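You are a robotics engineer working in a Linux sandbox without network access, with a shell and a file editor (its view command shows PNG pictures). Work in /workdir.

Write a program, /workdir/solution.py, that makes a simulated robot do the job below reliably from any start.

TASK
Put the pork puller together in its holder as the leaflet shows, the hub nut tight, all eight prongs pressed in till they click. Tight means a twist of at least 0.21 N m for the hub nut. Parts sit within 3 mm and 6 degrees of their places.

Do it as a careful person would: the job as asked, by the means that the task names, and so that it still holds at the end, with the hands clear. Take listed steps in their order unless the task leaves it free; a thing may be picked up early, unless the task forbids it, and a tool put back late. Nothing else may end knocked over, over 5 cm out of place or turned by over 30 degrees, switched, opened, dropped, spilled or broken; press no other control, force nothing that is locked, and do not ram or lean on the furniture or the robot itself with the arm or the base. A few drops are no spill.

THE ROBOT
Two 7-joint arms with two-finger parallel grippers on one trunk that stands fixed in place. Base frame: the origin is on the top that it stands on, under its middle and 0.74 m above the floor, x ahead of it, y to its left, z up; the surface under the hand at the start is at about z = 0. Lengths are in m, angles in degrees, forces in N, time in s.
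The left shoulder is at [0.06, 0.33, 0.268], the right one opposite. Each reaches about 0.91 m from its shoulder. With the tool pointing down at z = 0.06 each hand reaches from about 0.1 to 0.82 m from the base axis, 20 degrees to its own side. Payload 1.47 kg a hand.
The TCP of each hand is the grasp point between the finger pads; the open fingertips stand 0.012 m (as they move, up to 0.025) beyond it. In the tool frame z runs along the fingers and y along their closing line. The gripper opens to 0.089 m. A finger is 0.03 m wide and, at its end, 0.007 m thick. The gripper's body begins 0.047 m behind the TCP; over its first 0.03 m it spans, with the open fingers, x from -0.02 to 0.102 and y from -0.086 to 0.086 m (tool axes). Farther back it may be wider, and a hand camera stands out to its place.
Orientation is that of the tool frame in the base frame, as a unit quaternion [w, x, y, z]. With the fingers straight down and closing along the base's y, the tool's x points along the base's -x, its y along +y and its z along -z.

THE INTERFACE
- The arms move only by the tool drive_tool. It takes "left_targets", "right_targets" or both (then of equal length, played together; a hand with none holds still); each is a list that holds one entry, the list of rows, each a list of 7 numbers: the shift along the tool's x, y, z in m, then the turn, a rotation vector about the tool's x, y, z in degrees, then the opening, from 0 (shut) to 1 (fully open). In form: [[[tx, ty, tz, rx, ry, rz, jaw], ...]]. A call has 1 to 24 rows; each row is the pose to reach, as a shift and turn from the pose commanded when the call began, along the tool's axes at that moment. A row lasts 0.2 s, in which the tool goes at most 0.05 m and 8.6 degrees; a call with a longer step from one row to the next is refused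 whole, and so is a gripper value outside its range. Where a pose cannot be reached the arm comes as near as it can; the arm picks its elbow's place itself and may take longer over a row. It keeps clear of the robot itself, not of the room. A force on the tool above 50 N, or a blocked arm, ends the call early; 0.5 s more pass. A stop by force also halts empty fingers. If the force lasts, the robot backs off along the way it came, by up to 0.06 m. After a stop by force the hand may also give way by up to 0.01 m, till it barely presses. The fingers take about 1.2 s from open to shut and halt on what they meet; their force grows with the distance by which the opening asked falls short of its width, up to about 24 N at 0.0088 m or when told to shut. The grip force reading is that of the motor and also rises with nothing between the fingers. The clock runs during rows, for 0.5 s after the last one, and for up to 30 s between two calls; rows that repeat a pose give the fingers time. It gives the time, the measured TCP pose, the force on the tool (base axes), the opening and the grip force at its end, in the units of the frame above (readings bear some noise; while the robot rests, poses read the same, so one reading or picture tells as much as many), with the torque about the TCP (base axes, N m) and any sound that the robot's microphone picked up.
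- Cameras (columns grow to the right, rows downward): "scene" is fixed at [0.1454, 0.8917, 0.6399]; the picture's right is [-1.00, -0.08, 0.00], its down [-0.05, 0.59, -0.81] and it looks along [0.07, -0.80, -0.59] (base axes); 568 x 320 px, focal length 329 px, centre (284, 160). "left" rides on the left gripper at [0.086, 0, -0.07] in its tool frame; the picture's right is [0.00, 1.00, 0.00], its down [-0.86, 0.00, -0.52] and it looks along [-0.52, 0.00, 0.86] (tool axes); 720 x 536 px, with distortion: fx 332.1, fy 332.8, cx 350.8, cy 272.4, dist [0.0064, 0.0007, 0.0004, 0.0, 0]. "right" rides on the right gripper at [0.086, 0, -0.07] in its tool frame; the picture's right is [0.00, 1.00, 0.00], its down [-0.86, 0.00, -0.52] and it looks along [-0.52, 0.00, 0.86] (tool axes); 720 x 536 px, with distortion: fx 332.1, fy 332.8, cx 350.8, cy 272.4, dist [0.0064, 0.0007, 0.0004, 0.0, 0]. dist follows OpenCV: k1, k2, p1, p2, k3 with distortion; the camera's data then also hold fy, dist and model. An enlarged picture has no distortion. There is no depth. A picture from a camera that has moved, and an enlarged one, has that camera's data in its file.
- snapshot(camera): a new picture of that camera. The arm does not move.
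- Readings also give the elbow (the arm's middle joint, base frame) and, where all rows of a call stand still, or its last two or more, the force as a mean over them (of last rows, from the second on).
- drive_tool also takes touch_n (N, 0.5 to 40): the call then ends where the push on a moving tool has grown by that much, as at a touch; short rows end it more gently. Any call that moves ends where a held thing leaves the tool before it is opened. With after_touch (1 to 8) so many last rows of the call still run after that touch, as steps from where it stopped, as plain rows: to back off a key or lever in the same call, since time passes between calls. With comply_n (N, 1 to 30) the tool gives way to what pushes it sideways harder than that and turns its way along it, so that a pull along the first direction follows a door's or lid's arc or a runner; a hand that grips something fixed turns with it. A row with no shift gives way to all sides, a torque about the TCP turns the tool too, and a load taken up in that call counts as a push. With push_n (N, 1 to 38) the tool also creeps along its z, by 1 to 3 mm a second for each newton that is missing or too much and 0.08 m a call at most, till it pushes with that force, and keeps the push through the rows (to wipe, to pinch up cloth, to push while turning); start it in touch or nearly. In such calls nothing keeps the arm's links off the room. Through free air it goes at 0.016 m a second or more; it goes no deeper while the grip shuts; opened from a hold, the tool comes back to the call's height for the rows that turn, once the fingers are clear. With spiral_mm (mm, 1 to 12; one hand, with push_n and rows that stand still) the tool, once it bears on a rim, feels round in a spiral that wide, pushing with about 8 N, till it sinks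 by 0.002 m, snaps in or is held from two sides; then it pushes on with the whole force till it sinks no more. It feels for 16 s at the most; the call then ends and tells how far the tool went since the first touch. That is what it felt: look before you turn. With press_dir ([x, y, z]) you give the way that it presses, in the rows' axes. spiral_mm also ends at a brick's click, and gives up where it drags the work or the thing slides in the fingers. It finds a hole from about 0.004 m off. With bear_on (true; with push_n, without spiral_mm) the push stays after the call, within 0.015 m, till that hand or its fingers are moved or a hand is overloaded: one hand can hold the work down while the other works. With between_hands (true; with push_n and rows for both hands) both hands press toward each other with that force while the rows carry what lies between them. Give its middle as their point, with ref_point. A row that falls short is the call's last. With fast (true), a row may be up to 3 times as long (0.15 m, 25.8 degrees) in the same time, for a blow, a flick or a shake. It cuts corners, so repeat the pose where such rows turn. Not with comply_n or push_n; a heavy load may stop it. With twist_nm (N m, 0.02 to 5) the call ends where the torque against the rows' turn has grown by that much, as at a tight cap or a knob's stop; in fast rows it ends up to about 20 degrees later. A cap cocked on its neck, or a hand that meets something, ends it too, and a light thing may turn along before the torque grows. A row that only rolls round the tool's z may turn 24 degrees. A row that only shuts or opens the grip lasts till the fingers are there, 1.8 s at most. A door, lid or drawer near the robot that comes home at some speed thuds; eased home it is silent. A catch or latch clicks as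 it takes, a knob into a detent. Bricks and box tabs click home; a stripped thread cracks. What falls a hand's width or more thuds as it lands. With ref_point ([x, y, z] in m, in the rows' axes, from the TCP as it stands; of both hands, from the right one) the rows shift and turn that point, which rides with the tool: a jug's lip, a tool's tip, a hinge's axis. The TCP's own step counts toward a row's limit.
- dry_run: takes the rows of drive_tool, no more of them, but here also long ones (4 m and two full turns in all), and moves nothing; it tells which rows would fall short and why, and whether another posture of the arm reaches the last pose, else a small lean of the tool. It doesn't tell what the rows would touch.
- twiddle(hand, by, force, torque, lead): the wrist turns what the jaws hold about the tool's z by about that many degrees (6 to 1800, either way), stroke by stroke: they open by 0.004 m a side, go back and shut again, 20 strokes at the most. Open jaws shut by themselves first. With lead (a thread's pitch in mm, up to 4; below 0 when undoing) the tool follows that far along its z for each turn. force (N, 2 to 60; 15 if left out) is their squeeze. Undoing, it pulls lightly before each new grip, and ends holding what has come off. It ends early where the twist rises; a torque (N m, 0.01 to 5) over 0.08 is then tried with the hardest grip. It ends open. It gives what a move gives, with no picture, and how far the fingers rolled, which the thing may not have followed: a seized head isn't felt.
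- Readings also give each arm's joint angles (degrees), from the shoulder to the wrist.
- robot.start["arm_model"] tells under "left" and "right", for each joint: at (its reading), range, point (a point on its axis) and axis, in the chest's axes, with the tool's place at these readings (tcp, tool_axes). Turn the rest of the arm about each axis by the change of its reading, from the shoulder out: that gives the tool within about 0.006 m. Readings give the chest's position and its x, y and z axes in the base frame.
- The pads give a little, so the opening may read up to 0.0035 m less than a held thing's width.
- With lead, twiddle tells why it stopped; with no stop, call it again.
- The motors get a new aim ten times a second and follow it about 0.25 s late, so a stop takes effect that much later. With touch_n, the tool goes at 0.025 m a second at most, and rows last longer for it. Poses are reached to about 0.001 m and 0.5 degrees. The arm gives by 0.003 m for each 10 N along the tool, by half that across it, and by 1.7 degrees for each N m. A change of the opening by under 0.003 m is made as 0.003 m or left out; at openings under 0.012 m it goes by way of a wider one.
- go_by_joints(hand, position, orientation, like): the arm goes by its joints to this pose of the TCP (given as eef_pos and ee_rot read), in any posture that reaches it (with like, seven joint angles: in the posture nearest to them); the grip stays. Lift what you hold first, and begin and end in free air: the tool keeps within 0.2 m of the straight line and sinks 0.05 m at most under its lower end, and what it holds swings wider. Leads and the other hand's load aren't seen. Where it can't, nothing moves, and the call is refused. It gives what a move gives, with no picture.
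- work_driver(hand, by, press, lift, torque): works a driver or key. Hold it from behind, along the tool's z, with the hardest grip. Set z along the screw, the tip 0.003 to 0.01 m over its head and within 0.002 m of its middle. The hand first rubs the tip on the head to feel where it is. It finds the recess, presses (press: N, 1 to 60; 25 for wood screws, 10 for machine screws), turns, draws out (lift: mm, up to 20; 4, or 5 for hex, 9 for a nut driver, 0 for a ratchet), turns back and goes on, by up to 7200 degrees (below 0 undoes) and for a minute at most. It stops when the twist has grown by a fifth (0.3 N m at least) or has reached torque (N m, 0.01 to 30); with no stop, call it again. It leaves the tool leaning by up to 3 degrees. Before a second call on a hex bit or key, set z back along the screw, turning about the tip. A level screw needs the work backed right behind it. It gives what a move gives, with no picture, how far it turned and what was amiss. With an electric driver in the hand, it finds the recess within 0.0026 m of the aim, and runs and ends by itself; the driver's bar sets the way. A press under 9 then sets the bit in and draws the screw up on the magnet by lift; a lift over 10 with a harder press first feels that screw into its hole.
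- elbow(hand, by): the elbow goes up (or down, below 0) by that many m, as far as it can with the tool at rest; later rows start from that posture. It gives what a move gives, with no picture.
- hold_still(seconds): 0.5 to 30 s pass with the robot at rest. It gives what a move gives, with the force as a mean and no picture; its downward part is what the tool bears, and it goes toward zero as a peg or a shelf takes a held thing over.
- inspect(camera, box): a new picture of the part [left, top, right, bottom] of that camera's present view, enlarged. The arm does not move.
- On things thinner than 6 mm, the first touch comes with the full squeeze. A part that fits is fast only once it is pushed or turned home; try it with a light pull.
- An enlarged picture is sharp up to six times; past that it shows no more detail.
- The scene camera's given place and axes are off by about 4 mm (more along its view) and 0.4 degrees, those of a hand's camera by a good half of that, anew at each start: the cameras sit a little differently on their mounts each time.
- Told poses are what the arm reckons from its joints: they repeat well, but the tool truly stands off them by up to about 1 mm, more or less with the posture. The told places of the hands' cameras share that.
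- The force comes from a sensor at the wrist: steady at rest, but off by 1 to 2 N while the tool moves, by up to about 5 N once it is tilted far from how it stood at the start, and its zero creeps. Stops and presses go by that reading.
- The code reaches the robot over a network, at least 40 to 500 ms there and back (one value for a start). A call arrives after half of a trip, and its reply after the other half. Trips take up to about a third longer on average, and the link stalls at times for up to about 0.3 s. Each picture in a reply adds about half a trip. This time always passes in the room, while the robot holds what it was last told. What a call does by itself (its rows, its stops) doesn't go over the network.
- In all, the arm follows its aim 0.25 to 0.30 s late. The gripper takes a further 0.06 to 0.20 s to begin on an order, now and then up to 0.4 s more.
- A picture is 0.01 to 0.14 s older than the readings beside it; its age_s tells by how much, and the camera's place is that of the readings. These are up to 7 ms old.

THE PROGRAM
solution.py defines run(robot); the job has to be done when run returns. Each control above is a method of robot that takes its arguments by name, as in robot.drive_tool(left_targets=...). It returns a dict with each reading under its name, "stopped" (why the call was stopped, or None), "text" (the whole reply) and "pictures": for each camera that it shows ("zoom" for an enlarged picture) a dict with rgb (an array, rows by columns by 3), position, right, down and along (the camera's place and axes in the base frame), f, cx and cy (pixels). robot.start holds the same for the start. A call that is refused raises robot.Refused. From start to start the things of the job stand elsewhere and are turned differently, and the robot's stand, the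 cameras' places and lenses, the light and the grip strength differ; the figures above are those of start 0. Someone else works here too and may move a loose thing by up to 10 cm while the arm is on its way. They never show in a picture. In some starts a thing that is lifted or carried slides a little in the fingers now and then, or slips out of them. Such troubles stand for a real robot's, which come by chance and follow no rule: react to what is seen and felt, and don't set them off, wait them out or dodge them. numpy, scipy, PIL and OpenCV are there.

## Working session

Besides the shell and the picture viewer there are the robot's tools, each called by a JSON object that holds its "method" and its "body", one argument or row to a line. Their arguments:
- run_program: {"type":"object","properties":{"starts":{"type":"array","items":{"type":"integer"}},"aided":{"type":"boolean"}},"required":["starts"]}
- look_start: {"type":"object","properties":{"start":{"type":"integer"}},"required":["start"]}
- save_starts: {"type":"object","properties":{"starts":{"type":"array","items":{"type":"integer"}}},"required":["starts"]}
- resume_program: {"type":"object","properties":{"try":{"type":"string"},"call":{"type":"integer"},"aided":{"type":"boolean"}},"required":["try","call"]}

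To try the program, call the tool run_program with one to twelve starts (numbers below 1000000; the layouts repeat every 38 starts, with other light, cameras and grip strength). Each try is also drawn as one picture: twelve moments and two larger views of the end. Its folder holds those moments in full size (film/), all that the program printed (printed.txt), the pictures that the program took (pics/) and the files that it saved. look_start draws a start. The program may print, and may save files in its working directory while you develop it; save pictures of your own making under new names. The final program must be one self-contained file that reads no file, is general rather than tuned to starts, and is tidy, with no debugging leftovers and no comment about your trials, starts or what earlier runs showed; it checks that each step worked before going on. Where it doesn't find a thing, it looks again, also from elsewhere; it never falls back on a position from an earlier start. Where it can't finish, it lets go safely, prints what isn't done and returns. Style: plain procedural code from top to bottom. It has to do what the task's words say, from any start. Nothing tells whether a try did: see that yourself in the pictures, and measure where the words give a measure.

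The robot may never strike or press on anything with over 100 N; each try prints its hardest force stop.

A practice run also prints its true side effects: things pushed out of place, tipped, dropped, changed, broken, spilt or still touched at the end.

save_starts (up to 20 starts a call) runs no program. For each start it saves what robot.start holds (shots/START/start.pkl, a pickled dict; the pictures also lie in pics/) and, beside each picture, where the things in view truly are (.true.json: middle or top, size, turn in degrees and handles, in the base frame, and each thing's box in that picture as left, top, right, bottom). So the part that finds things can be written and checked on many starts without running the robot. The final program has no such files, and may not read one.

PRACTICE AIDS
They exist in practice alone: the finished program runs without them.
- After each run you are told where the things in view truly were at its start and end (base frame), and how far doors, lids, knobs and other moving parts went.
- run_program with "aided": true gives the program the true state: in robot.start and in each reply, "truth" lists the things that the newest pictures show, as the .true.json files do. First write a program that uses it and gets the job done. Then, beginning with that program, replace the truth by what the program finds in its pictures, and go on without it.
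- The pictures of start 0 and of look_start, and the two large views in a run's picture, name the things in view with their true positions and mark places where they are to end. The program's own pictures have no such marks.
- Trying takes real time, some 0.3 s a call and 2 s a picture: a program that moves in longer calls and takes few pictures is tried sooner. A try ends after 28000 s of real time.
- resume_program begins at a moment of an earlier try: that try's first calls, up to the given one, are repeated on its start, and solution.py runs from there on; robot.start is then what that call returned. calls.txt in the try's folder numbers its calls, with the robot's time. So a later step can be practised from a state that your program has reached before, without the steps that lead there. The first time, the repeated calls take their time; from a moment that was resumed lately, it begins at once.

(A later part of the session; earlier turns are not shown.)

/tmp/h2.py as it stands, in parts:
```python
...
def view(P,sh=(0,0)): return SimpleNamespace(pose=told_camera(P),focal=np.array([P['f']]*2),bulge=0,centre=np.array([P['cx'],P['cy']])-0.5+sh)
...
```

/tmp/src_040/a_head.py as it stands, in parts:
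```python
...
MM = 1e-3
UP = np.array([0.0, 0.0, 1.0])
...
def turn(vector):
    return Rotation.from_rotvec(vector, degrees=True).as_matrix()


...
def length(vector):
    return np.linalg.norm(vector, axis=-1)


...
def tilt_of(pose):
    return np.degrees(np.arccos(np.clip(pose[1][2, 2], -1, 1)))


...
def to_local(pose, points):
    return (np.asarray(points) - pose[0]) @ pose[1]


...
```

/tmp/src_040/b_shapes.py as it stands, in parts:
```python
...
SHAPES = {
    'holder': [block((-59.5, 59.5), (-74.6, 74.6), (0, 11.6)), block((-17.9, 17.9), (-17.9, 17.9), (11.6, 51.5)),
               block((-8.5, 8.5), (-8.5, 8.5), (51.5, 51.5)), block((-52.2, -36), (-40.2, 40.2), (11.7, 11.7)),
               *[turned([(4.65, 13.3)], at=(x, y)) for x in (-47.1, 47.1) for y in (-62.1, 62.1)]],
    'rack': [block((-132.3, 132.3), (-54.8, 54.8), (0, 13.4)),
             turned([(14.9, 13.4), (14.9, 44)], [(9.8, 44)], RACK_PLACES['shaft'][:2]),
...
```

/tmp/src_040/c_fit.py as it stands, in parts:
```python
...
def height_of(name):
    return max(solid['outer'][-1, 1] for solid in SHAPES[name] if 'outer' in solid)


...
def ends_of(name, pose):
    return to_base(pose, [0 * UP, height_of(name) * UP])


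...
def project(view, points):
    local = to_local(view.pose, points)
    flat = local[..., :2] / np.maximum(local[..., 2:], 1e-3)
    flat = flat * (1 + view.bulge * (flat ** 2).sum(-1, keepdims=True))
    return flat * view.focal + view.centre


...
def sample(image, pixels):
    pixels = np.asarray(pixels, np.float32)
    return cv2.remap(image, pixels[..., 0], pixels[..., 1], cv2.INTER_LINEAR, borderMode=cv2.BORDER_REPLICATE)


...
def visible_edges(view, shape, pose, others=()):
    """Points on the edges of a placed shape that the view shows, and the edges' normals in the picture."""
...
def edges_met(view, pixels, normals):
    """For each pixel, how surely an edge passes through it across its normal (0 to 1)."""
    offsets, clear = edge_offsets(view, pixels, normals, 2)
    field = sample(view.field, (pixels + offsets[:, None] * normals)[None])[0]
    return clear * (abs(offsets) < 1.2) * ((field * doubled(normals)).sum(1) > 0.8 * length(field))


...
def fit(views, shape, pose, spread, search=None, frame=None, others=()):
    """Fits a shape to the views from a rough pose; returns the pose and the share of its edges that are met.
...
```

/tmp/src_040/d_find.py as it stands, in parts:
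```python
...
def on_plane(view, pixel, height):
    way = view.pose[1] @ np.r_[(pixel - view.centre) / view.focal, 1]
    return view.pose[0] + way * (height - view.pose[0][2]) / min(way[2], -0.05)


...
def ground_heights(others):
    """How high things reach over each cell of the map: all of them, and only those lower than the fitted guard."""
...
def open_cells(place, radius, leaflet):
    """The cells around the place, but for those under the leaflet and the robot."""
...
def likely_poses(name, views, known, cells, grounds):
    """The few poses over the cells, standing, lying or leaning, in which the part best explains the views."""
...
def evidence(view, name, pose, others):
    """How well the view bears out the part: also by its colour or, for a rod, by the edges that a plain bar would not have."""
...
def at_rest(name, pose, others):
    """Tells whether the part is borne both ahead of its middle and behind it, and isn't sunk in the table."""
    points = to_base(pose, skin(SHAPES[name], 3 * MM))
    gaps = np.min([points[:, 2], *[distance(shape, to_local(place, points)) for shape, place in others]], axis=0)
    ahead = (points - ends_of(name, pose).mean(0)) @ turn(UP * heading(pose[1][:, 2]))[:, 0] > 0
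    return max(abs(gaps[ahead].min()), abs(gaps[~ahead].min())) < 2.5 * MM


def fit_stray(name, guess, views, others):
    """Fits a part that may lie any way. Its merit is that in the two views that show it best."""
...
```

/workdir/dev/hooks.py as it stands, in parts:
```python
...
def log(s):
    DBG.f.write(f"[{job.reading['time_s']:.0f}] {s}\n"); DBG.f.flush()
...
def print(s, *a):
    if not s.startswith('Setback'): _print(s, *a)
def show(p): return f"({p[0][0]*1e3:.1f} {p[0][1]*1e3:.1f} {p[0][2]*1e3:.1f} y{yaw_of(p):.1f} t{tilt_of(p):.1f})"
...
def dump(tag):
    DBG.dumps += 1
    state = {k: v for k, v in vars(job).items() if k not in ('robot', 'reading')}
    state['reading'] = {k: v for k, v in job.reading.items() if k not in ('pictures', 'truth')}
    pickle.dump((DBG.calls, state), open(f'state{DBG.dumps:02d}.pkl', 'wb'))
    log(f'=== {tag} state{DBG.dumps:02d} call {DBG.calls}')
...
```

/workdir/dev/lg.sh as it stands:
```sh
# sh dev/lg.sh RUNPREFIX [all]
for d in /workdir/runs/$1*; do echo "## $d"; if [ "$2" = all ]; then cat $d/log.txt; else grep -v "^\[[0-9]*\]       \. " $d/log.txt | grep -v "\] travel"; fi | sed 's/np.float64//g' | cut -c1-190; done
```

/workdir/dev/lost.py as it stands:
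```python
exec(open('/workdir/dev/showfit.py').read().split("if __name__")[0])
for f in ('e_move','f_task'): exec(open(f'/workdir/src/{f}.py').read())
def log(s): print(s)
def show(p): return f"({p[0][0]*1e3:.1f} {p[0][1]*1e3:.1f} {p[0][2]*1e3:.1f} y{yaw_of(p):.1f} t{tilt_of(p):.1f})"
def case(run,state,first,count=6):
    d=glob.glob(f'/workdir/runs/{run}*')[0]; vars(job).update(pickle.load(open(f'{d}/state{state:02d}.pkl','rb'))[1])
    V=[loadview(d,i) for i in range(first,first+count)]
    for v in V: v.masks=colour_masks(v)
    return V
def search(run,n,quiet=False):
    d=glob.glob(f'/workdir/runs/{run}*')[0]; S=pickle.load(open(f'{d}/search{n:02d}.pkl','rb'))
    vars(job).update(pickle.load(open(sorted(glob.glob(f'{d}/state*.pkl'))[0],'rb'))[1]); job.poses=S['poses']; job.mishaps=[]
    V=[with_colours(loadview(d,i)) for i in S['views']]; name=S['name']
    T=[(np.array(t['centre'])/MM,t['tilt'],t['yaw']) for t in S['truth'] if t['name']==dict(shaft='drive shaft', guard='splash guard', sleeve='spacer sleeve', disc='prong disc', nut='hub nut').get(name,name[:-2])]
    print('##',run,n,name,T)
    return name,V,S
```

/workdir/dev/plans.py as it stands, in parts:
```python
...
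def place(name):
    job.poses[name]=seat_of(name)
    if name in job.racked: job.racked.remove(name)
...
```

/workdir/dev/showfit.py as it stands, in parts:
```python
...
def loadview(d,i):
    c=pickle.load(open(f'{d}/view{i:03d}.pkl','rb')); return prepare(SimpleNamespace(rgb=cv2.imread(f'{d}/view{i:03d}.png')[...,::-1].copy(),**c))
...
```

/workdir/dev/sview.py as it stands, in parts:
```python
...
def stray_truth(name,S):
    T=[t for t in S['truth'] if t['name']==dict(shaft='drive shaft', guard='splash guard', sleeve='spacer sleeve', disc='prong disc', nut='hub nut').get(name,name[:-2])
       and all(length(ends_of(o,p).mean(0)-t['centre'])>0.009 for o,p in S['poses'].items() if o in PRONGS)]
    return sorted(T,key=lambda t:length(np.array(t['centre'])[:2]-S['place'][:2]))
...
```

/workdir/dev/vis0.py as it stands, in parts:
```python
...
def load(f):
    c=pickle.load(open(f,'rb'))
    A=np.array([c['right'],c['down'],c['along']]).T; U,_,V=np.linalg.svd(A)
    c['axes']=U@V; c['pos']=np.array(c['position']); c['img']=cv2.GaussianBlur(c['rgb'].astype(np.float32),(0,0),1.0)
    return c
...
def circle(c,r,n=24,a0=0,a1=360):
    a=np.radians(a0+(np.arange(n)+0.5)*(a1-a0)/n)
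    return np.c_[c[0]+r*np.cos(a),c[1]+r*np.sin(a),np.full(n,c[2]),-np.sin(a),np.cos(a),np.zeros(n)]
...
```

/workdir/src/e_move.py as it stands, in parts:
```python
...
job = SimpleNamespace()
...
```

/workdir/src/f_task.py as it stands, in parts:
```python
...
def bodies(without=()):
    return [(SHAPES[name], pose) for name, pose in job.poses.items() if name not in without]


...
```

View /workdir/dev/m0.png

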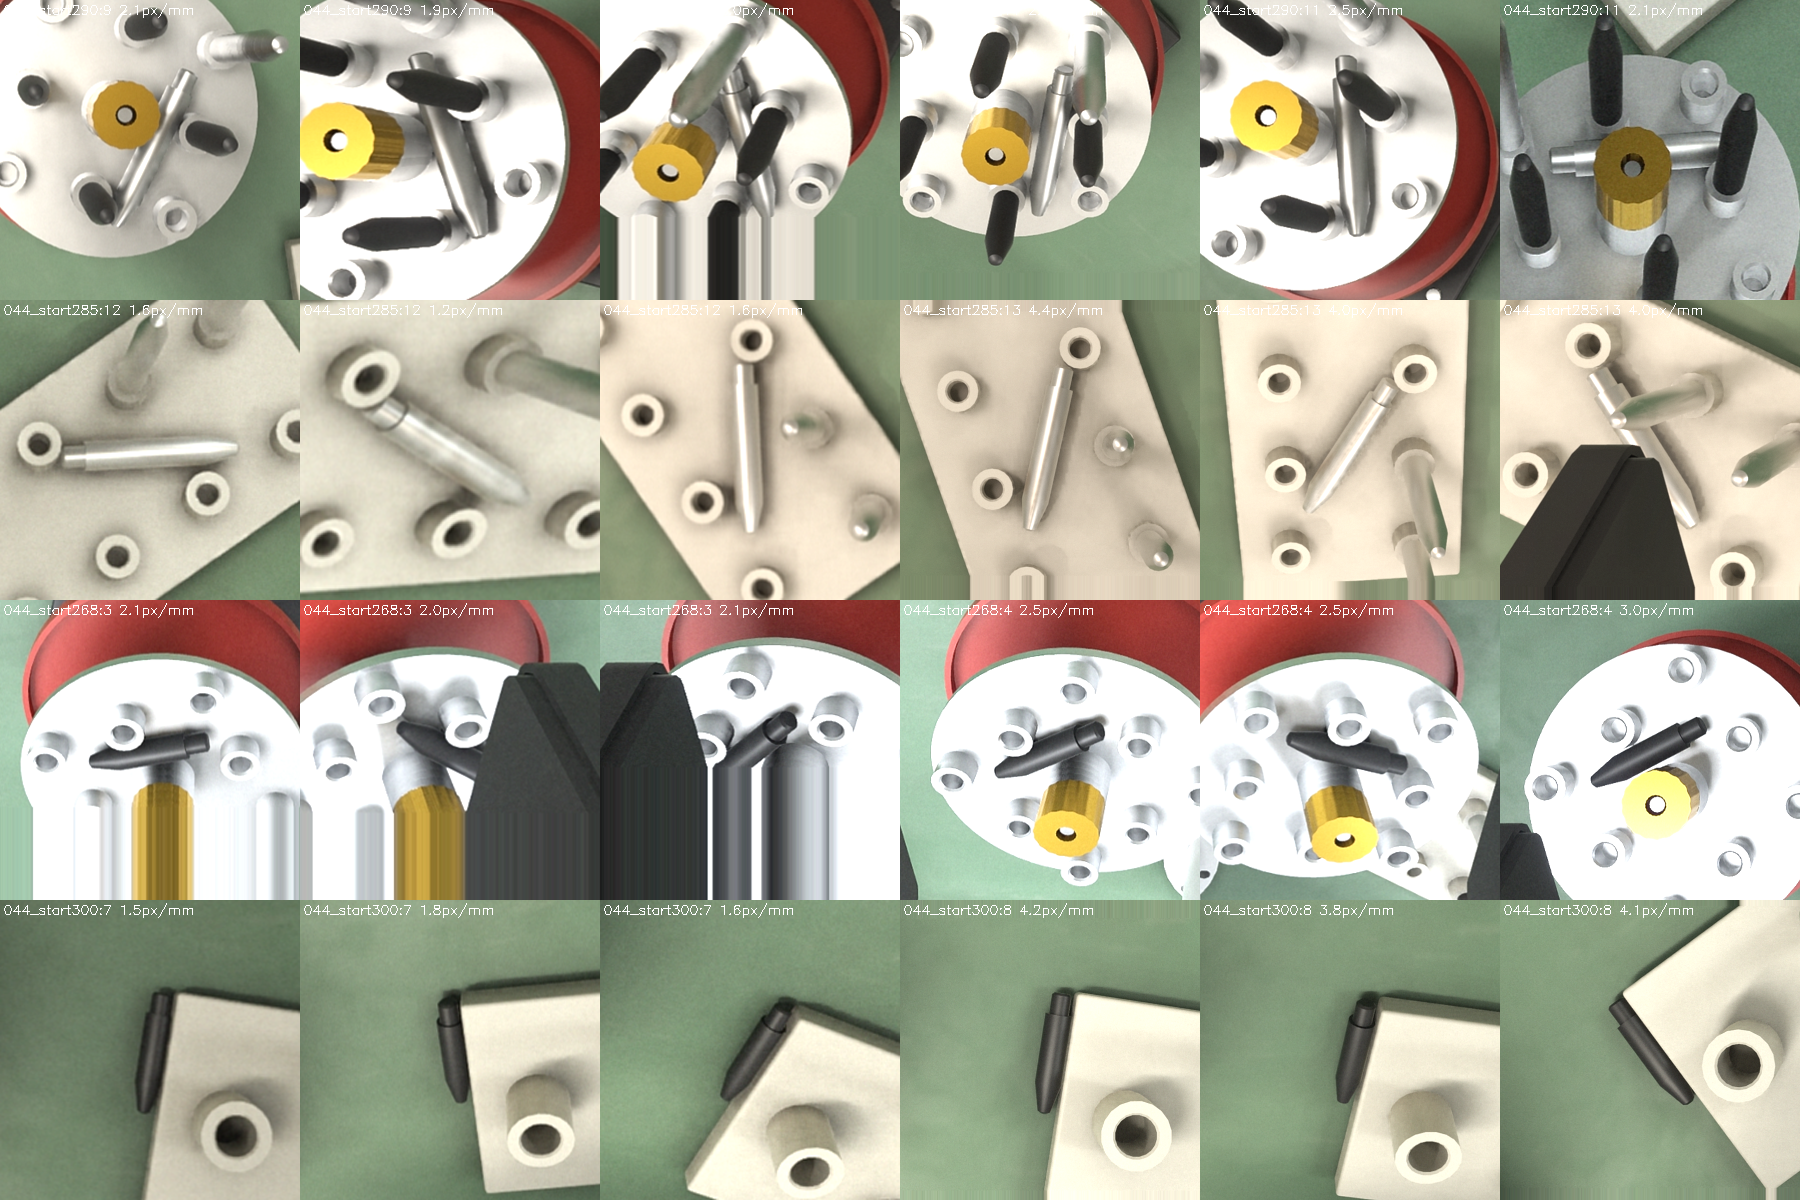

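```bash
cd /workdir; cat > /tmp/t3.py <<'E'
exec(open('/workdir/dev/sview.py').read().split("if __name__=='__main__':\n    rows")[0])
import io,contextlib
for a in sys.argv[2:]:
    run,n=a.split(':')
    with contextlib.redirect_stdout(io.StringIO()): name,V,S=search(run,int(n))
    T=stray_truth(name,S); place=S['place']
    on=place[2]>0
    cells=open_cells(place,(0.085 if place[2]<0.0105 else 0.03) if on else 0.16,job.poses['leaflet'])
    err=lambda p:min(length(ends_of(name,p).mean(0)-x['centre']) for x in T)/MM
    G=ground_heights(bodies())
    if sys.argv[1]=='1': G=np.array([*G,*[cv2.erode(g,np.ones((3,3))) for g in G]])
    if sys.argv[1]=='2': G=np.array([cv2.erode(g,np.ones((3,3))) for g in G])
    t=time.process_time()
    with contextlib.redirect_stdout(io.StringIO()):
        L=likely_poses(name,V,job.poses,cells,G); R=[fit_stray(name,g,V,bodies()) for g in L]
    print(a,'leads',[round(err(p)) for p in L],' '.join(f'q{q:.2f}/e{err(p):.0f}/t{tilt_of(p):.0f}' for p,q in sorted(R,key=merit_of,reverse=True)[:4]),f'{time.process_time()-t:.0f}s',flush=True)
E
C="044_start290:9 044_start290:11 044_start285:12 044_start285:15 044_start268:3 044_start268:4"
(python3 /tmp/t3.py 0 $C > /tmp/o0 &  python3 /tmp/t3.py 1 $C > /tmp/o1; wait); python3 /tmp/t3.py 2 $C > /tmp/o2; cat /tmp/o0; echo; cat /tmp/o1; echo; cat /tmp/o2
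```

```text
044_start290:9 leads [129, 131, 129, 130, 129, 132, 131, 139] q0.16/e129/t95 q0.12/e126/t95 q0.09/e141/t91 q0.07/e129/t91 6s
044_start290:11 leads [104, 115, 140, 6, 139, 78, 144, 82] q0.28/e4/t84 q0.08/e77/t113 q0.05/e83/t82 q0.03/e148/t112 5s
044_start285:12 leads [3, 8, 6, 10, 18, 6, 27, 9] q0.35/e2/t91 q0.34/e2/t88 q0.32/e2/t94 q0.26/e4/t90 6s
044_start285:15 leads [3, 4, 8, 10, 16, 7, 131, 11] q0.42/e2/t88 q0.41/e3/t92 q0.33/e3/t86 q0.28/e16/t89 6s
044_start268:3 leads [210, 204, 204, 144, 148, 198, 147, 195] q0.23/e145/t84 q0.18/e143/t88 q0.16/e198/t103 q0.15/e192/t76 5s
044_start268:4 leads [127, 130, 132, 107, 135, 124, 120, 133] q0.13/e125/t114 q0.06/e131/t115 q0.02/e132/t90 q0.02/e127/t103 4s

044_start290:9 leads [127, 129, 127, 129, 146, 127, 131, 132] q0.30/e141/t91 q0.12/e126/t95 q0.08/e128/t105 q0.07/e127/t74 7s
044_start290:11 leads [104, 87, 115, 137, 86, 6, 139, 78] q0.28/e4/t84 q0.12/e88/t38 q0.12/e89/t87 q0.08/e77/t113 5s
044_start285:12 leads [3, 8, 6, 12, 10, 18, 27, 9] q0.35/e2/t91 q0.34/e2/t88 q0.32/e2/t94 q0.25/e4/t89 7s
044_start285:15 leads [3, 4, 8, 10, 16, 7, 14, 131] q0.42/e2/t88 q0.41/e3/t92 q0.33/e3/t86 q0.28/e16/t89 7s
044_start268:3 leads [209, 198, 210, 195, 204, 144, 148, 192] q0.26/e196/t111 q0.23/e145/t84 q0.21/e199/t101 q0.18/e143/t88 6s
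044_start268:4 leads [127, 130, 132, 107, 136, 135, 124, 120] q0.13/e125/t114 q0.06/e131/t115 q0.02/e132/t90 q0.02/e129/t59 5s

044_start290:9 leads [127, 129, 127, 129, 146, 127, 132, 131] q0.30/e141/t91 q0.12/e126/t95 q0.08/e128/t105 q0.07/e127/t74 6s
044_start290:11 leads [104, 87, 115, 137, 86, 6, 140, 142] q0.28/e4/t84 q0.12/e88/t38 q0.12/e89/t87 q0.03/e137/t91 5s
044_start285:12 leads [3, 6, 12, 18, 11, 6, 15, 27] q0.35/e2/t91 q0.34/e2/t88 q0.29/e17/t96 q0.26/e4/t90 6s
044_start285:15 leads [3, 4, 11, 15, 25, 131, 11, 131] q0.42/e2/t88 q0.33/e3/t86 q0.25/e3/t91 q0.24/e22/t76 6s
044_start268:3 leads [209, 198, 210, 195, 204, 192, 147, 212] q0.26/e196/t111 q0.21/e199/t101 q0.18/e214/t99 q0.17/e190/t110 6s
044_start268:4 leads [127, 130, 132, 107, 136, 135, 124, 120] q0.13/e125/t114 q0.06/e131/t115 q0.02/e132/t90 q0.02/e129/t59 4s
```

```bash
cd /workdir; awk '/\] search13 /,/\] search15 /' runs/044_start285/log.txt | grep "stray\|search" | cut -c1-170; awk '/\] search16 /,/\] search17 /' runs/044_start285/log.txt | grep "stray\|search" | cut -c1-170; grep -h "\] search.*prong" runs/0[2-4]*/log.txt | grep -o "array(\[[^]]*\]), [0-9]*" | sed 's/array(\[//; s/\])//; s/\.//g' | sort -u | awk -F, '$3>65 && $3<130' | head
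```

```text
[1184] search13 long prong 2 round [ 268.54 -115.29   20.28] views [138, 139, 140] truth [(array([ 234., -135.,   20.]), 90, -57.0)]
[1184]    stray (266.8 -112.3 21.5 y-147.6 t99.9) mid [ 234.35 -132.93   14.81] axis [-0.83 -0.53 -0.17] q [0.28 0.27 0.16]
[1184]    stray (268.2 -114.9 19.2 y-146.9 t90.2) mid [ 235.66 -136.41   19.03] axis [-0.83 -0.55 -0.  ] q [0.34 0.25 0.23]
[1184]    stray (201.9 -155.6 12.6 y35.8 t91.1) mid [ 234.38 -134.07   11.87] axis [ 0.83  0.55 -0.02] q [0.11 0.06 0.16]
[1184]    stray (267.8 -114.2 21.4 y-147.3 t91.9) mid [ 235.53 -136.08   20.07] axis [-0.83 -0.56 -0.03] q [0.34 0.26 0.2 ]
[1184]    stray (206.0 -154.4 13.4 y-144.8 t85.5) mid [ 238.98 -133.9    16.43] axis [0.85 0.53 0.08] q [0.25 0.05 0.13]
[1184]    stray (200.7 -159.4 8.8 y-147.1 t80.7) mid [ 232.81 -138.17   15.15] axis [0.82 0.54 0.16] q [0.1  0.14 0.23]
[1197] search14 long prong 2 round [ 202.62 -157.4    18.45] views [141, 142, 143] truth [(array([ 234., -135.,   20.]), 90, -57.0)]
[1197]    stray (201.1 -154.3 18.4 y31.9 t95.1) mid [ 233.68 -133.15   14.95] axis [ 0.84  0.54 -0.09] q [0.2  0.13 0.33]
[1197]    stray (266.7 -113.0 11.6 y32.8 t89.3) mid [ 233.94 -134.13   12.08] axis [-0.84 -0.54  0.01] q [0.04 0.1  0.21]
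[1197]    stray (199.6 -158.3 11.9 y-149.1 t89.9) mid [ 231.75 -136.16   11.94] axis [0.82 0.57 0.  ] q [0.04 0.12 0.1 ]
[1197]    stray (215.8 -148.3 17.6 y-144.4 t86.3) mid [ 248.82 -127.72   20.13] axis [0.85 0.53 0.07] q [0.04 0.24 0.21]
[1197]    stray (279.8 -109.5 26.7 y-144.6 t94.9) mid [ 246.54 -129.58   23.3 ] axis [-0.85 -0.51 -0.09] q [0.13 0.25 0.17]
[1197]    stray (268.1 -114.7 19.6 y-128.5 t90.2) mid [ 235.54 -136.26   19.4 ] axis [-0.83 -0.55 -0.  ] q [0.19 0.22 0.24]
[1208] search15 long prong 2 round [ 360. -110.    0.] views [144, 145, 146] truth [(array([ 234., -135.,   20.]), 90, -57.0)]
[1224] search16 long prong 2 round [ 268.9  -115.2    18.51] views [147, 148, 149] truth [(array([ 234., -135.,   20.]), 90, -57.0)]
[1224]    stray (268.6 -115.4 16.9 y32.6 t87.0) mid [ 235.56 -136.05   18.92] axis [-0.85 -0.53  0.05] q [0.15 0.32 0.2 ]
[1224]    stray (265.5 -116.9 14.0 y32.9 t89.8) mid [ 232.82 -138.21   14.09] axis [-0.84 -0.55  0.  ] q [0.12 0.14 0.03]
[1224]    stray (203.1 -157.2 14.8 y30.0 t91.2) mid [ 235.93 -136.12   14.03] axis [ 0.84  0.54 -0.02] q [0.17 0.23 0.15]
[1224]    stray (202.9 -156.9 15.9 y-143.0 t88.0) mid [ 235.8  -136.02   17.25] axis [0.84 0.53 0.03] q [0.26 0.26 0.15]
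[1224]    stray (280.5 -109.1 30.5 y-144.2 t94.9) mid [ 247.05 -128.9    27.12] axis [-0.86 -0.51 -0.09] q [0.08 0.18 0.04]
[1224]    stray (200.4 -159.5 10.2 y-147.0 t83.0) mid [ 232.8  -138.25   14.95] axis [0.83 0.54 0.12] q [0.14 0.14 0.08]
[1236] search17 long prong 2 round [ 140. -110.    0.] views [150, 151, 152] truth [(array([ 234., -135.,   20.]), 90, -57.0)]
```

```bash
cd /workdir; cat > /tmp/t4.py <<'E'
import glob,re,numpy as np,sys
rows=[]
for f in sorted(glob.glob('/workdir/runs/044*/log.txt')):
    cur=None
    for l in open(f):
        m=re.match(r'\[\d+\] search(\d+) (.*) round \[(.*?)\] views .* truth (.*)',l)
        if m:
            T=[np.array(x.split(','),float) for x in re.findall(r'array\(\[(.*?)\]\)',m.group(4))]
            cur=dict(f=f.split('/')[-2][4:],n=m.group(1),name=m.group(2),place=np.array(m.group(3).split(),float),T=T,s=[]); rows.append(cur)
        m=re.search(r'stray .* mid \[(.*?)\] axis .* q \[(.*?)\]',l)
        if m and cur:
            mid=np.array(m.group(1).split(),float); q=np.sort(np.array(m.group(2).split(),float))[-2:].mean()
            cur['s'].append((q,min([np.linalg.norm(mid-t) for t in cur['T']]+[999])))
for close in (0,1):
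    R=[r for r in rows if r['s'] and (len(r['s'])<=6)==close and 'prong' in r['name']]
    print('close' if close else 'far',len(R))
    print(' true ',np.sort([round(max(q for q,e in r['s'] if e<8),2) for r in R if any(e<8 for q,e in r['s'])])[:25])
    print(' false',np.sort([round(max(q for q,e in r['s'] if e>25),2) for r in R if any(e>25 for q,e in r['s'])])[::-1][:25])
E
python3 /tmp/t4.py
```

```text
far 178
 true  [0.18 0.23 0.24 0.26 0.27 0.28 0.3  0.3  0.31 0.31 0.32 0.32 0.32 0.32
 0.33 0.34 0.34 0.34 0.35 0.35 0.36 0.36 0.36 0.36 0.37]
 false [0.32 0.32 0.32 0.32 0.32 0.32 0.32 0.32 0.31 0.31 0.3  0.3  0.3  0.3
 0.3  0.29 0.29 0.28 0.28 0.28 0.28 0.26 0.26 0.26 0.26]
close 103
 true  [0.26 0.26 0.26 0.28 0.29 0.3  0.3  0.32 0.32 0.32 0.32 0.33 0.36 0.36
 0.36 0.37 0.39 0.4  0.4  0.4  0.41 0.42 0.43 0.43 0.43]
 false [0.32 0.3  0.26 0.25 0.24 0.22 0.22 0.22 0.2  0.2  0.2  0.2  0.18 0.16
 0.16 0.15 0.14 0.14 0.14 0.13 0.13 0.1  0.1  0.08 0.  ]
```

```bash
cd /workdir; cat >> /tmp/t4.py <<'E'
for r in rows:
    if r['s'] and len(r['s'])<=6 and 'prong' in r['name']:
        q,e=max(r['s'])
        if q<0.37: print(r['f'],r['n'],r['name'],r['place'].round(),f'q{q:.2f} e{e:.0f}',[t for t in r['T']][:2])
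E
python3 /tmp/t4.py | tail -n +11
```

```text
start268 12 short prong 1 [ 312. -613.   22.] q0.25 e373 [array([ 288., -238.,  143.])]
start268 18 short prong 1 [ 263. -624.    6.] q0.32 e414 [array([ 288., -238.,  143.])]
start272 10 long prong 2 [ 429. -172.   19.] q0.32 e1 [array([ 410., -206.,   20.])]
start272 14 long prong 4 [ 327. -208.    4.] q0.29 e11 [array([ 331., -170.,    6.])]
start272 16 long prong 4 [ 325. -213.    2.] q0.33 e4 [array([ 331., -170.,    6.])]
start272 25 long prong 4 [ 324. -209.    6.] q0.36 e3 [array([ 331., -170.,    6.])]
start272 28 long prong 4 [ 324. -208.    6.] q0.36 e3 [array([ 331., -170.,    6.])]
start272 31 long prong 4 [331.  24.  19.] q0.22 e197 [array([ 331., -170.,    6.])]
start272 33 long prong 4 [ 139. -706.    6.] q0.20 e563 [array([ 331., -170.,    6.])]
start275 11 long prong 4 [ 263. -170.    6.] q0.32 e1 [array([ 224., -173.,    6.])]
start285 13 long prong 2 [ 269. -115.   20.] q0.30 e2 [array([ 234., -135.,   20.])]
start285 14 long prong 2 [ 203. -157.   18.] q0.27 e5 [array([ 234., -135.,   20.])]
start285 16 long prong 2 [ 269. -115.   19.] q0.26 e3 [array([ 234., -135.,   20.])]
start285 18 long prong 2 [ 269. -116.   20.] q0.29 e3 [array([ 234., -135.,   20.])]
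start285 21 long prong 2 [279. 131.  12.] q0.17 e266 [array([ 234., -135.,   20.])]
start285 27 long prong 2 [ 266. -114.   14.] q0.35 e4 [array([ 234., -135.,   20.])]
start285 30 long prong 2 [ 270. -115.   21.] q0.28 e2 [array([ 234., -135.,   20.])]
start285 31 long prong 2 [ 203. -157.   13.] q0.27 e15 [array([ 234., -135.,   20.])]
start285 36 long prong 2 [278. 267.  10.] q0.18 e405 [array([ 234., -135.,   20.])]
start288 07 short prong 1 [212. 321.   4.] q0.26 e487 [array([ 403., -141.,    6.])]
start290 10 long prong 2 [273.   6. 147.] q0.10 e96 [array([278., -74., 143.])]
start290 15 long prong 2 [330.  20.  11.] q0.20 e161 [array([278., -74., 143.])]
start290 28 long prong 4 [ 333. -166.    6.] q0.33 e4 [array([276., -74., 143.]), array([ 360., -139.,    6.])]
start296 27 long prong 2 [250.  19.  14.] q0.23 e370 [array([170., 369.,   6.])]
start296 28 long prong 2 [330.  19.  15.] q0.22 e370 [array([170., 369.,   6.])]
start296 34 long prong 2 [332.  23.  20.] q0.21 e371 [array([170., 369.,   6.])]
start296 38 long prong 2 [ 210. -122.    4.] q0.30 e502 [array([170., 369.,   6.])]
start299 16 long prong 4 [ 336. -369.    6.] q0.30 e1 [array([ 350., -332.,    6.])]
start299 18 long prong 4 [ 335. -371.    6.] q0.32 e1 [array([ 350., -332.,    6.])]
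```

```bash
cd /workdir; cat > /tmp/t5.py <<'E'
exec(open('/workdir/dev/sview.py').read().split("if __name__=='__main__':\n    rows")[0])
import io,contextlib
rows=[]
for a in sys.argv[1:]:
    run,n=a.split(':')
    with contextlib.redirect_stdout(io.StringIO()):
        name,V,S=search(run,int(n)); T=stray_truth(name,S); c=np.array(T[0]['centre'])
        cells=open_cells(c,0.03,job.poses['leaflet']); G=ground_heights(bodies())
        R=[fit_stray(name,g,V,bodies()) for g in likely_poses(name,V,job.poses,cells,G)[:4]]
    pose,q=max(R,key=merit_of); row=[]
    for v in V:
        p,m=fit([v],SHAPES[name],pose,[1,1,1,.5,.5,0],others=bodies())
        pts,nor=visible_edges(v,SHAPES[name],p,bodies()); px=project(v,pts); met=edges_met(v,px,nor)
        tel=abs(length(to_local(p,pts)[:,:2])-6*MM)>0.9*MM
        im=np.clip(v.rgb[...,::-1]*1.2,0,255).astype(np.uint8).copy()
        for x,k in zip(px,met): cv2.circle(im,(int(x[0]),int(x[1])),1,(0,255,0) if k>0.5 else (0,200,255) if k>0.2 else (0,0,255),-1)
        cc=project(v,ends_of(name,p).mean(0)); r=int(0.05*v.focal[0]/length(c-v.pose[0]))
        im=cv2.resize(cv2.getRectSubPix(im,(2*r,2*r),(float(cc[0]),float(cc[1]))),(320,320))
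        cv2.putText(im,f'{a[9:]} m{m:.2f} t{1.4*met[tel].sum()/(tel.sum()+5):.2f} n{v.noise:.3f}',(3,14),0,0.45,(255,255,255),1); row.append(im)
    rows.append(np.hstack(row)); print(a,round(q,2),at_rest(name,pose,bodies()),show(pose))
rows+=[0*rows[0]]*(len(rows)%2)
cv2.imwrite('/workdir/dev/m0.png',np.vstack([np.hstack(rows[k:k+2]) for k in range(0,len(rows),2)]))
E
python3 /tmp/t5.py 044_start272:16 044_start275:11 044_start290:28 044_start299:16 044_start285:13 044_start272:10
```

```text
044_start272:16 0.28 True (328.4 -197.9 3.2 y-108.1 t69.0)
044_start275:11 0.32 True (262.3 -173.1 5.6 y-90.2 t90.0)
044_start290:28 0.32 True (391.0 -113.9 5.6 y134.9 t90.0)
044_start299:16 0.3 True (334.1 -370.8 5.6 y157.2 t90.0)
044_start285:13 0.3 True (267.8 -114.2 21.4 y-147.3 t91.9)
044_start272:10 0.32 True (395.8 -242.2 17.8 y-116.2 t88.5)
```

View /workdir/dev/m0.png

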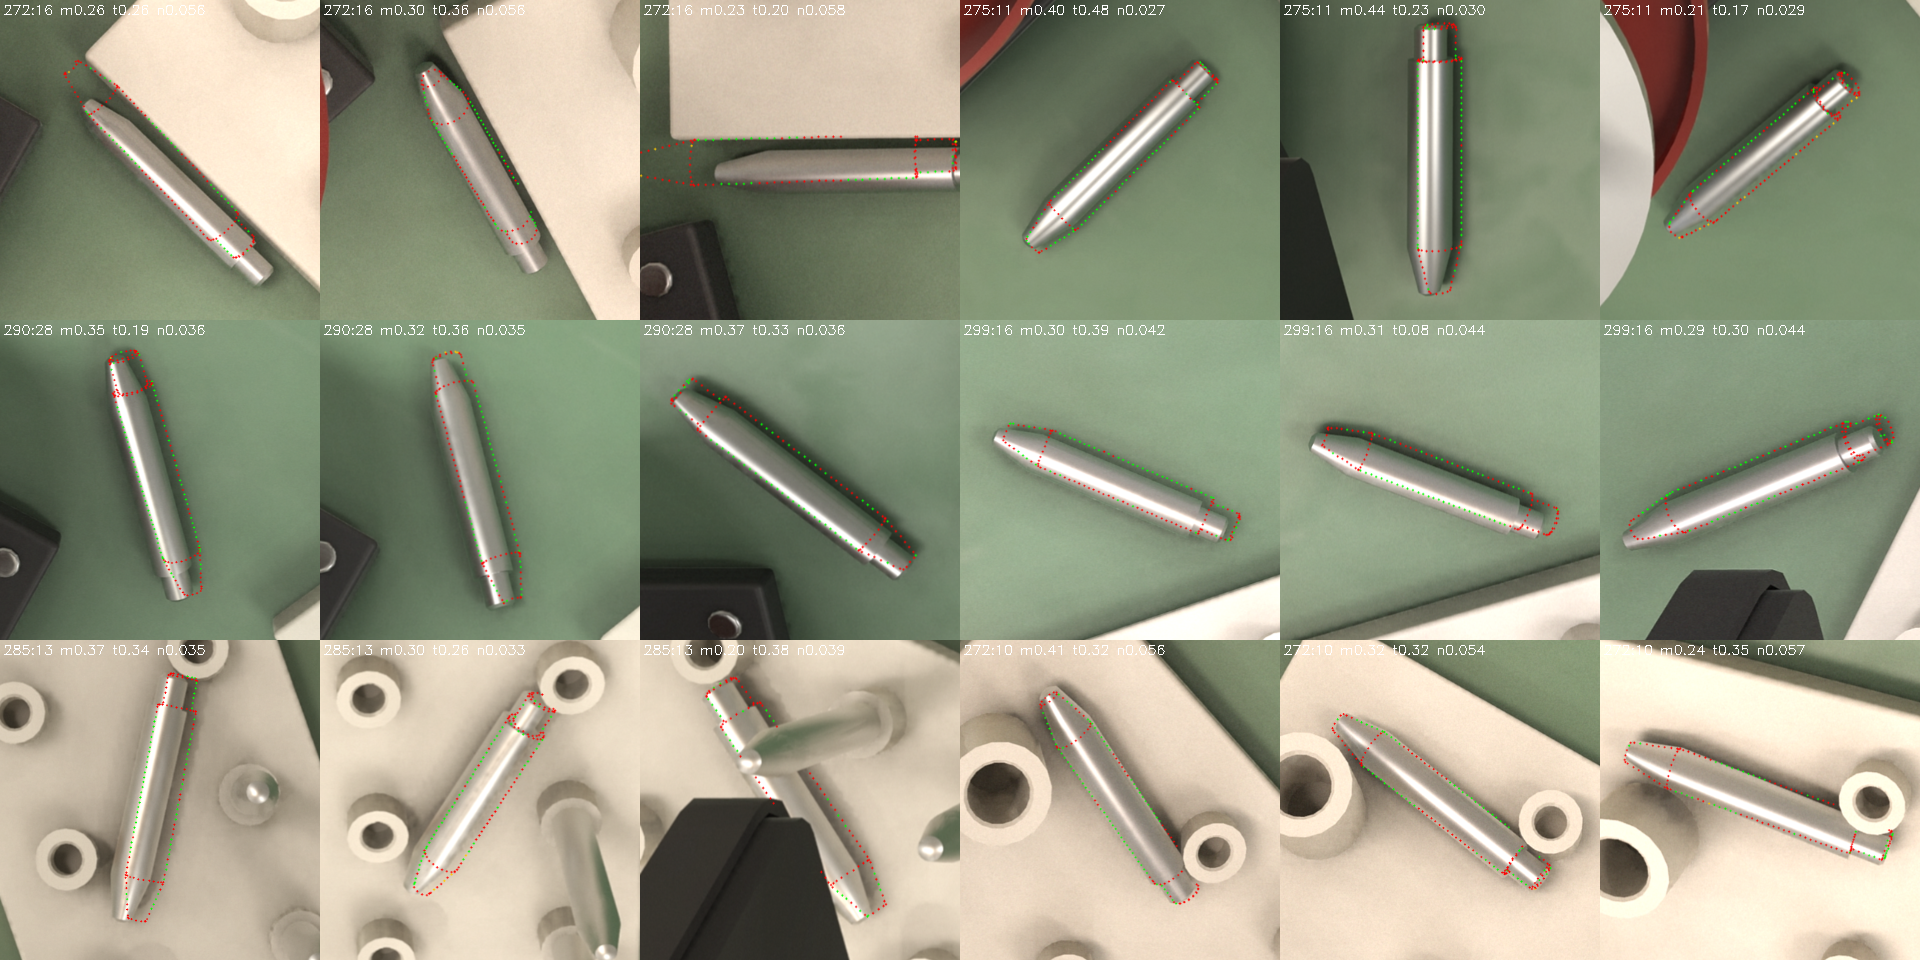

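```bash
cd /workdir; cat > /tmp/t6.py <<'E'
exec(open('/workdir/dev/sview.py').read().split("if __name__=='__main__':\n    rows")[0])
import io,contextlib
def log(s): pass
for a in sys.argv[1:]:
    run,n=a.split(':')
    with contextlib.redirect_stdout(io.StringIO()):
        name,V,S=search(run,int(n)); T=stray_truth(name,S); c=np.array(T[0]['centre'])
    yaw=T[0]['yaw']; out=[]
    R=[]
    for h in (yaw+90,yaw-90):
        axes=turn(UP*h)@turn([0,90,0]); pose=(np.r_[c[:2],c[2]-0.0004]-axes[:,2]*height_of(name)/2,axes)
        p,m=fit(V,SHAPES[name],pose,[1,1,1,1,1,0],None,(c,axes),bodies())
        R.append((m,[round(evidence(v,name,p,bodies()),2) for v in V],(ends_of(name,p).mean(0)-c)/MM,[round(fit([v],SHAPES[name],p,[1,1,1,.5,.5,0],[1.5,1.5,0,0,0,0],others=bodies())[1],2) for v in V]))
    print(a,max(R,key=lambda r:r[0]))
E
python3 /tmp/t6.py 044_start272:16 044_start275:11 044_start290:28 044_start299:16 044_start285:13 044_start272:10 | sed 's/np.float64//g'
```

```text
044_start272:16 (0.24604324996471405, [0.27, 0.11, 0.58], array([ 0.32, -0.55, -1.18]), [0.4, 0.54, 0.57])
044_start275:11 (0.37065958976745605, [0.4, np.float32(0.21), np.float32(0.14)], array([-0.66,  0.  , -0.47]), [0.63, 0.44, 0.37])
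044_start290:28 (0.3404197096824646, [0.54, 0.43, 0.34], array([ 0.59, -0.16, -1.64]), [0.53, 0.44, 0.35])
044_start299:16 (0.3084992468357086, [0.26, np.float32(0.27), np.float32(0.12)], array([ 0.07, -0.23, -1.27]), [0.33, 0.38, 0.36])
044_start285:13 (0.21016789972782135, [0.27, 0.39, 0.17], array([ 0.01, -0.26, -1.42]), [0.41, 0.37, 0.22])
044_start272:10 (0.3989998996257782, [np.float32(0.12), 0.44, 0.52], array([ 0.07, -0.34, -0.58]), [0.45, 0.44, 0.53])
```

```bash
cd /workdir; cat >> /tmp/t4.py <<'E'
L=[]
for r in rows:
    if r['s'] and len(r['s'])<=6 and 'prong' in r['name']:
        q,e=max(r['s'])
        if q<0.45 and r['T']: L.append(f"044_{r['f']}:{int(r['n'])}")
open('/tmp/closeset','w').write(' '.join(L)); print(len(L))
E
python3 /tmp/t4.py | tail -1
cat > dev/ctest.py <<'E'
# python3 dev/ctest.py PATCH PART : replays close searches listed in /tmp/closeset
exec(open('/workdir/dev/sview.py').read().split("if __name__=='__main__':\n    rows")[0])
import io,contextlib
def log(s): pass
exec(open(sys.argv[1]).read())
for a in open('/tmp/closeset').read().split()[int(sys.argv[2])::2]:
    run,n=a.split(':')
    with contextlib.redirect_stdout(io.StringIO()): name,V,S=search(run,int(n))
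    T=stray_truth(name,S); near=length((T[0]['centre']-S['place'])[:2])<0.05
    c=np.array(T[0]['centre'])+[0.002,-0.002,0] if near else np.mean([on_plane(v,np.array(v.rgb.shape[1::-1])/2,S['place'][2]) for v in V],0)
    t=time.process_time(); G=ground_heights(bodies())
    R=[fit_stray(name,g,V,bodies()) for g in likely_poses(name,V,job.poses,open_cells(c,0.03,job.poses['leaflet']),G)[:4]]
    if not R: continue
    p,q=max(R,key=merit_of); e=length(ends_of(name,p).mean(0)-T[0]['centre'])/MM
    print(a[9:],name[0],'T' if near else 'F',f'{q:.2f} {e:.1f} {tilt_of(p)-T[0]["tilt"]:.0f} {time.process_time()-t:.0f}',flush=True)
E
cat > dev/ctest.sh <<'E'
cd /workdir; export OMP_NUM_THREADS=1 OPENBLAS_NUM_THREADS=1
python3 dev/ctest.py $1 0 > /tmp/c0 & python3 dev/ctest.py $1 1 > /tmp/c1; wait; sort /tmp/c0 /tmp/c1 > $1.out
echo "T: $(grep ' T ' $1.out | sort -k4 | awk '{printf "%s/%.0f ",$4,$5}')"; echo "F: $(grep ' F ' $1.out | sort -r -k4 | awk '{printf "%s ",$4}')"; awk '{s+=$7} END {print "cpu",s/NR}' $1.out
E
echo > /tmp/pA.py; time sh dev/ctest.sh /tmp/pA.py
```

```text
41
T: 0.23/16 0.24/12 0.26/3 0.27/16 0.28/15 0.28/4 0.28/5 0.29/11 0.29/11 0.30/1 0.30/2 0.30/3 0.31/16 0.32/1 0.32/1 0.32/4 0.35/1 0.35/4 0.36/2 0.39/2 0.40/0 0.40/0 0.41/0 0.41/1 0.41/2 0.42/1 0.42/1 0.45/2 
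F: 0.24 0.20 0.20 0.20 0.19 0.19 0.19 0.18 0.17 0.17 0.15 0.13 0.10 
cpu 3.85366
real	1m26.793s
user	2m43.397s
sys	0m4.062s
```

```bash
cd /workdir; cat > /tmp/pB.py <<'E'
def evidence(view, name, pose, others):
    pose, merit = fit([view], SHAPES[name], pose, [2, 2, 1, 0.5, 0.5, 0], [2,2,0,0,0,0], others=others)
    points, normals = visible_edges(view, SHAPES[name], pose, others)
    telling = abs(length(to_local(pose, points)[:, :2]) - 6 * MM) > 0.9 * MM
    met = edges_met(view, project(view, points[telling]), normals[telling]) if telling.any() else []
    return min(merit, 1.4 * sum(met) / (len(met) + 5))
E
cat > /tmp/pC.py <<'E'
def prepare(view):
    view.smooth = cv2.GaussianBlur(np.sqrt(view.rgb.astype(np.float32) + 8), (0, 0), 1.0)
    gx, gy = (cv2.Sobel(view.smooth, cv2.CV_32F, *order, scale=0.125) for order in ((1, 0), (0, 1)))
    xx, yy, xy = (gx * gx).sum(2), (gy * gy).sum(2), (gx * gy).sum(2)
    view.noise = max(float(np.sqrt(np.median(xx + yy))), 0.012)
    fine = sum((g * (g - cv2.GaussianBlur(g, (0, 0), 2.5))).sum(2) for g in (gx, gy)) / (xx + yy + 1e-9)
    view.sharp = np.clip(fine / 0.4, 0, 1)
    view.field = np.dstack([xx - yy, 2 * xy]) * (view.sharp / (xx + yy + (3 * view.noise) ** 2))[..., None]
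    return view
def edge_offsets(view, pixels, normals, reach):
    steps = np.arange(-reach - 1, reach + 1.01, 0.5)
    across = pixels[:, None] + steps[:, None] * normals[:, None]
    along = (normals[:, ::-1] * [1, -1])[:, None]
    profile = sum(sample(view.smooth, across + side * along) for side in (-2, 0, 2)) / 3
    slope = length(profile[:, 2:] - profile[:, :-2]) / view.noise
    steps = steps[1:-1]; sharp = sample(view.sharp, across[:, 2:-2])
    peak = (slope[:, 1:-1] >= slope[:, :-2]) & (slope[:, 1:-1] >= slope[:, 2:])
    peak = peak * sharp
    merit = peak * slope[:, 1:-1] / (slope[:, 1:-1] + 3) * (1 - 0.5 * (steps[1:-1] / reach) ** 2)
    best, rows = merit.argmax(1) + 1, np.arange(len(pixels))
    before, top, after = slope[rows, best - 1], slope[rows, best], slope[rows, best + 1]
    offsets = steps[best] + np.clip(0.25 * (before - after) / np.minimum(before - 2 * top + after, -1e-6), -0.5, 0.5)
    return offsets, peak[rows, best - 1] * top ** 2 / (top ** 2 + 6)
E
cat /tmp/pB.py /tmp/pC.py > /tmp/pD.py; for p in B C D; do echo $p; sh dev/ctest.sh /tmp/p$p.py; done
```

```text
B
T: 0.23/14 0.27/6 0.30/1 0.30/11 0.30/13 0.32/12 0.32/2 0.34/11 0.34/7 0.35/3 0.35/3 0.35/3 0.37/7 0.38/1 0.38/2 0.38/4 0.38/4 0.39/1 0.39/2 0.41/0 0.41/0 0.41/1 0.42/0 0.42/1 0.44/1 0.44/2 0.45/2 0.49/1 
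F: 0.27 0.25 0.22 0.22 0.21 0.21 0.20 0.20 0.20 0.18 0.18 0.13 0.11 
cpu 5.02439
C
T: 0.27/6 0.36/2 0.37/2 0.38/0 0.38/0 0.38/2 0.39/1 0.39/1 0.39/2 0.39/2 0.40/0 0.40/1 0.41/2 0.42/1 0.42/2 0.42/3 0.43/2 0.43/4 0.45/1 0.45/5 0.47/1 0.49/1 0.50/2 0.50/2 0.50/2 0.51/2 0.55/1 0.65/1 
F: 0.29 0.22 0.20 0.18 0.18 0.16 0.16 0.14 0.14 0.13 0.13 0.09 0.05 
cpu 4.41463
D
T: 0.31/13 0.37/2 0.38/0 0.38/2 0.40/0 0.40/3 0.41/1 0.41/2 0.42/1 0.42/2 0.42/2 0.42/4 0.43/0 0.43/1 0.44/2 0.44/3 0.46/5 0.47/1 0.48/1 0.48/2 0.48/4 0.50/2 0.51/2 0.51/2 0.51/2 0.51/3 0.56/1 0.65/1 
F: 0.27 0.26 0.22 0.22 0.20 0.18 0.17 0.16 0.15 0.15 0.13 0.10 0.06 
cpu 5.29268
```

```bash
cd /workdir; sed -n 1,14p dev/showfit.py; cat > dev/ftest.py <<'E'
# python3 dev/ftest.py PATCH RUNGLOB PART : replays recorded single fits with a patch
exec(open('/workdir/dev/lost.py').read())
exec(open(sys.argv[1]).read())
import functools
out=[]
for d in sorted(glob.glob(f'/workdir/runs/{sys.argv[2]}*'))[int(sys.argv[3])::2]:
    best={}
    for f in sorted(glob.glob(d+'/fit*.pkl')):
        F=pickle.load(open(f,'rb')); k=(F['view'],F['name'])
        if k not in best or F['result'][1]>best[k][0]['result'][1]+0.08: best[k]=F,f
    for (vi,name),(F,f) in list(best.items())[::2]:
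        v=loadview(d,vi); p,q=fit([v],*F['args']); p0,q0=F['result']
        nm=name if name in SHAPES and name not in ('holder','rack') else None
        e=length(ends_of(nm,p)-ends_of(nm,p0)).max() if nm else length(p[0]-p0[0])
        out.append((d[-3:],f[-7:-4],name.rstrip(' 1234'),q0,q,e/MM))
pickle.dump(out,open(f'/tmp/f{sys.argv[3]}.pkl','wb'))
E
export OMP_NUM_THREADS=1 OPENBLAS_NUM_THREADS=1; time (python3 dev/ftest.py /tmp/pC.py '04[34]' 0 & python3 dev/ftest.py /tmp/pC.py '04[34]' 1; wait)
cat > dev/fstat.py <<'E'
import pickle,numpy as np
R=pickle.load(open('/tmp/f0.pkl','rb'))+pickle.load(open('/tmp/f1.pkl','rb'))
np.set_printoptions(precision=2,suppress=True,linewidth=200)
for n in sorted({r[2] for r in R}):
    A=np.array([r[3:] for r in R if r[2]==n and r[3]>0.28])
    print(f'{n:12s}',len(A),'q0',np.percentile(A[:,0],[0,5,50]),'q',np.percentile(A[:,1],[0,5,50]),'ratio',np.percentile(A[:,1]/A[:,0],[0,5,50,95]),'shift',np.percentile(A[:,2],[50,90,99,100]))
print('low', [(r[0],r[1],r[2],round(r[3],2),round(r[4],2),round(float(r[5]),1)) for r in R if r[3]>0.28 and r[4]<0.33][:30])
print('by start',{s:round(float(np.percentile([r[4]/r[3] for r in R if r[0]==s and r[3]>0.28],15)),2) for s in sorted({r[0] for r in R})})
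E
python3 dev/fstat.py
```

```text
exec(open('/workdir/dev/lib.py').read())
def loadview(d,i):
    c=pickle.load(open(f'{d}/view{i:03d}.pkl','rb')); return prepare(SimpleNamespace(rgb=cv2.imread(f'{d}/view{i:03d}.png')[...,::-1].copy(),**c))
def loadfit(run,n):
    d=glob.glob(f'/workdir/runs/{run}*')[0]; f=pickle.load(open(f'{d}/fit{n:03d}.pkl','rb')); return loadview(d,f['view']),f
def draw(v,shape,pose,others=(),gain=1.3):
    im=np.clip(v.rgb[...,::-1].astype(float)*gain,0,255).astype(np.uint8).copy()
    P,n=visible_edges(v,shape,pose,others)
    if len(P):
        px=project(v,P); m=edges_met(v,px,n)
        for (a,b),cc in zip(px,m): cv2.circle(im,(int(a*16),int(b*16)),20,(0,255,0) if cc>0.4 else (255,0,255),-1,cv2.LINE_AA,4)
    return im
if __name__=='__main__':
    ims=[]
disc         141 q0 [0.48 0.56 0.69] q [0.47 0.54 0.66] ratio [0.92 0.94 0.97 0.99] shift [0.01 0.04 0.17 0.3 ]
guard        70 q0 [0.84 0.86 0.9 ] q [0.81 0.85 0.9 ] ratio [0.97 0.97 0.99 1.  ] shift [0.   0.01 0.04 0.08]
holder       140 q0 [0.35 0.59 0.76] q [0.33 0.65 0.76] ratio [0.77 0.95 1.   1.07] shift [0.02 0.61 3.97 4.82]
long prong   300 q0 [0.3  0.43 0.6 ] q [0.23 0.42 0.59] ratio [0.7  0.91 0.99 1.03] shift [0.04 0.34 4.58 7.98]
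nut          124 q0 [0.7  0.74 0.82] q [0.7  0.73 0.81] ratio [0.93 0.96 0.99 1.01] shift [0.01 0.05 0.12 0.16]
rack+        234 q0 [0.32 0.45 0.65] q [0.31 0.44 0.64] ratio [0.91 0.94 0.98 1.  ] shift [0.01 0.05 0.84 1.12]
shaft        60 q0 [0.4  0.44 0.61] q [0.37 0.45 0.6 ] ratio [0.93 0.96 0.99 1.02] shift [0.02 0.14 1.12 1.41]
short prong  286 q0 [0.29 0.47 0.63] q [0.32 0.46 0.62] ratio [0.9  0.95 0.99 1.03] shift [0.02 0.12 0.71 1.34]
sleeve       70 q0 [0.65 0.69 0.83] q [0.65 0.68 0.82] ratio [0.85 0.96 0.99 1.  ] shift [0.01 0.04 0.12 0.14]
low [('275', '275', 'long prong', 0.3, 0.23, 0.1), ('293', '308', 'long prong', 0.36, 0.25, 8.0), ('293', '372', 'long prong', 0.33, 0.3, 0.1), ('299', '089', 'rack+', 0.32, 0.31, 0.0), ('256', '003', 'holder', 0.35, 0.33, 0.0), ('279', '158', 'short prong', 0.29, 0.32, 0.0)]
by start {'228': 0.96, '229': 0.96, '232': 0.97, '233': 0.94, '235': 0.96, '238': 0.96, '240': 0.98, '245': 0.95, '249': 0.97, '256': 0.96, '257': 0.96, '264': 0.97, '268': 0.96, '272': 0.96, '275': 0.97, '279': 0.96, '282': 0.96, '285': 0.96, '288': 0.96, '290': 0.96, '293': 0.97, '296': 0.97, '299': 0.97, '300': 0.97}
real	2m19.465s
user	4m23.539s
sys	0m4.400s
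```

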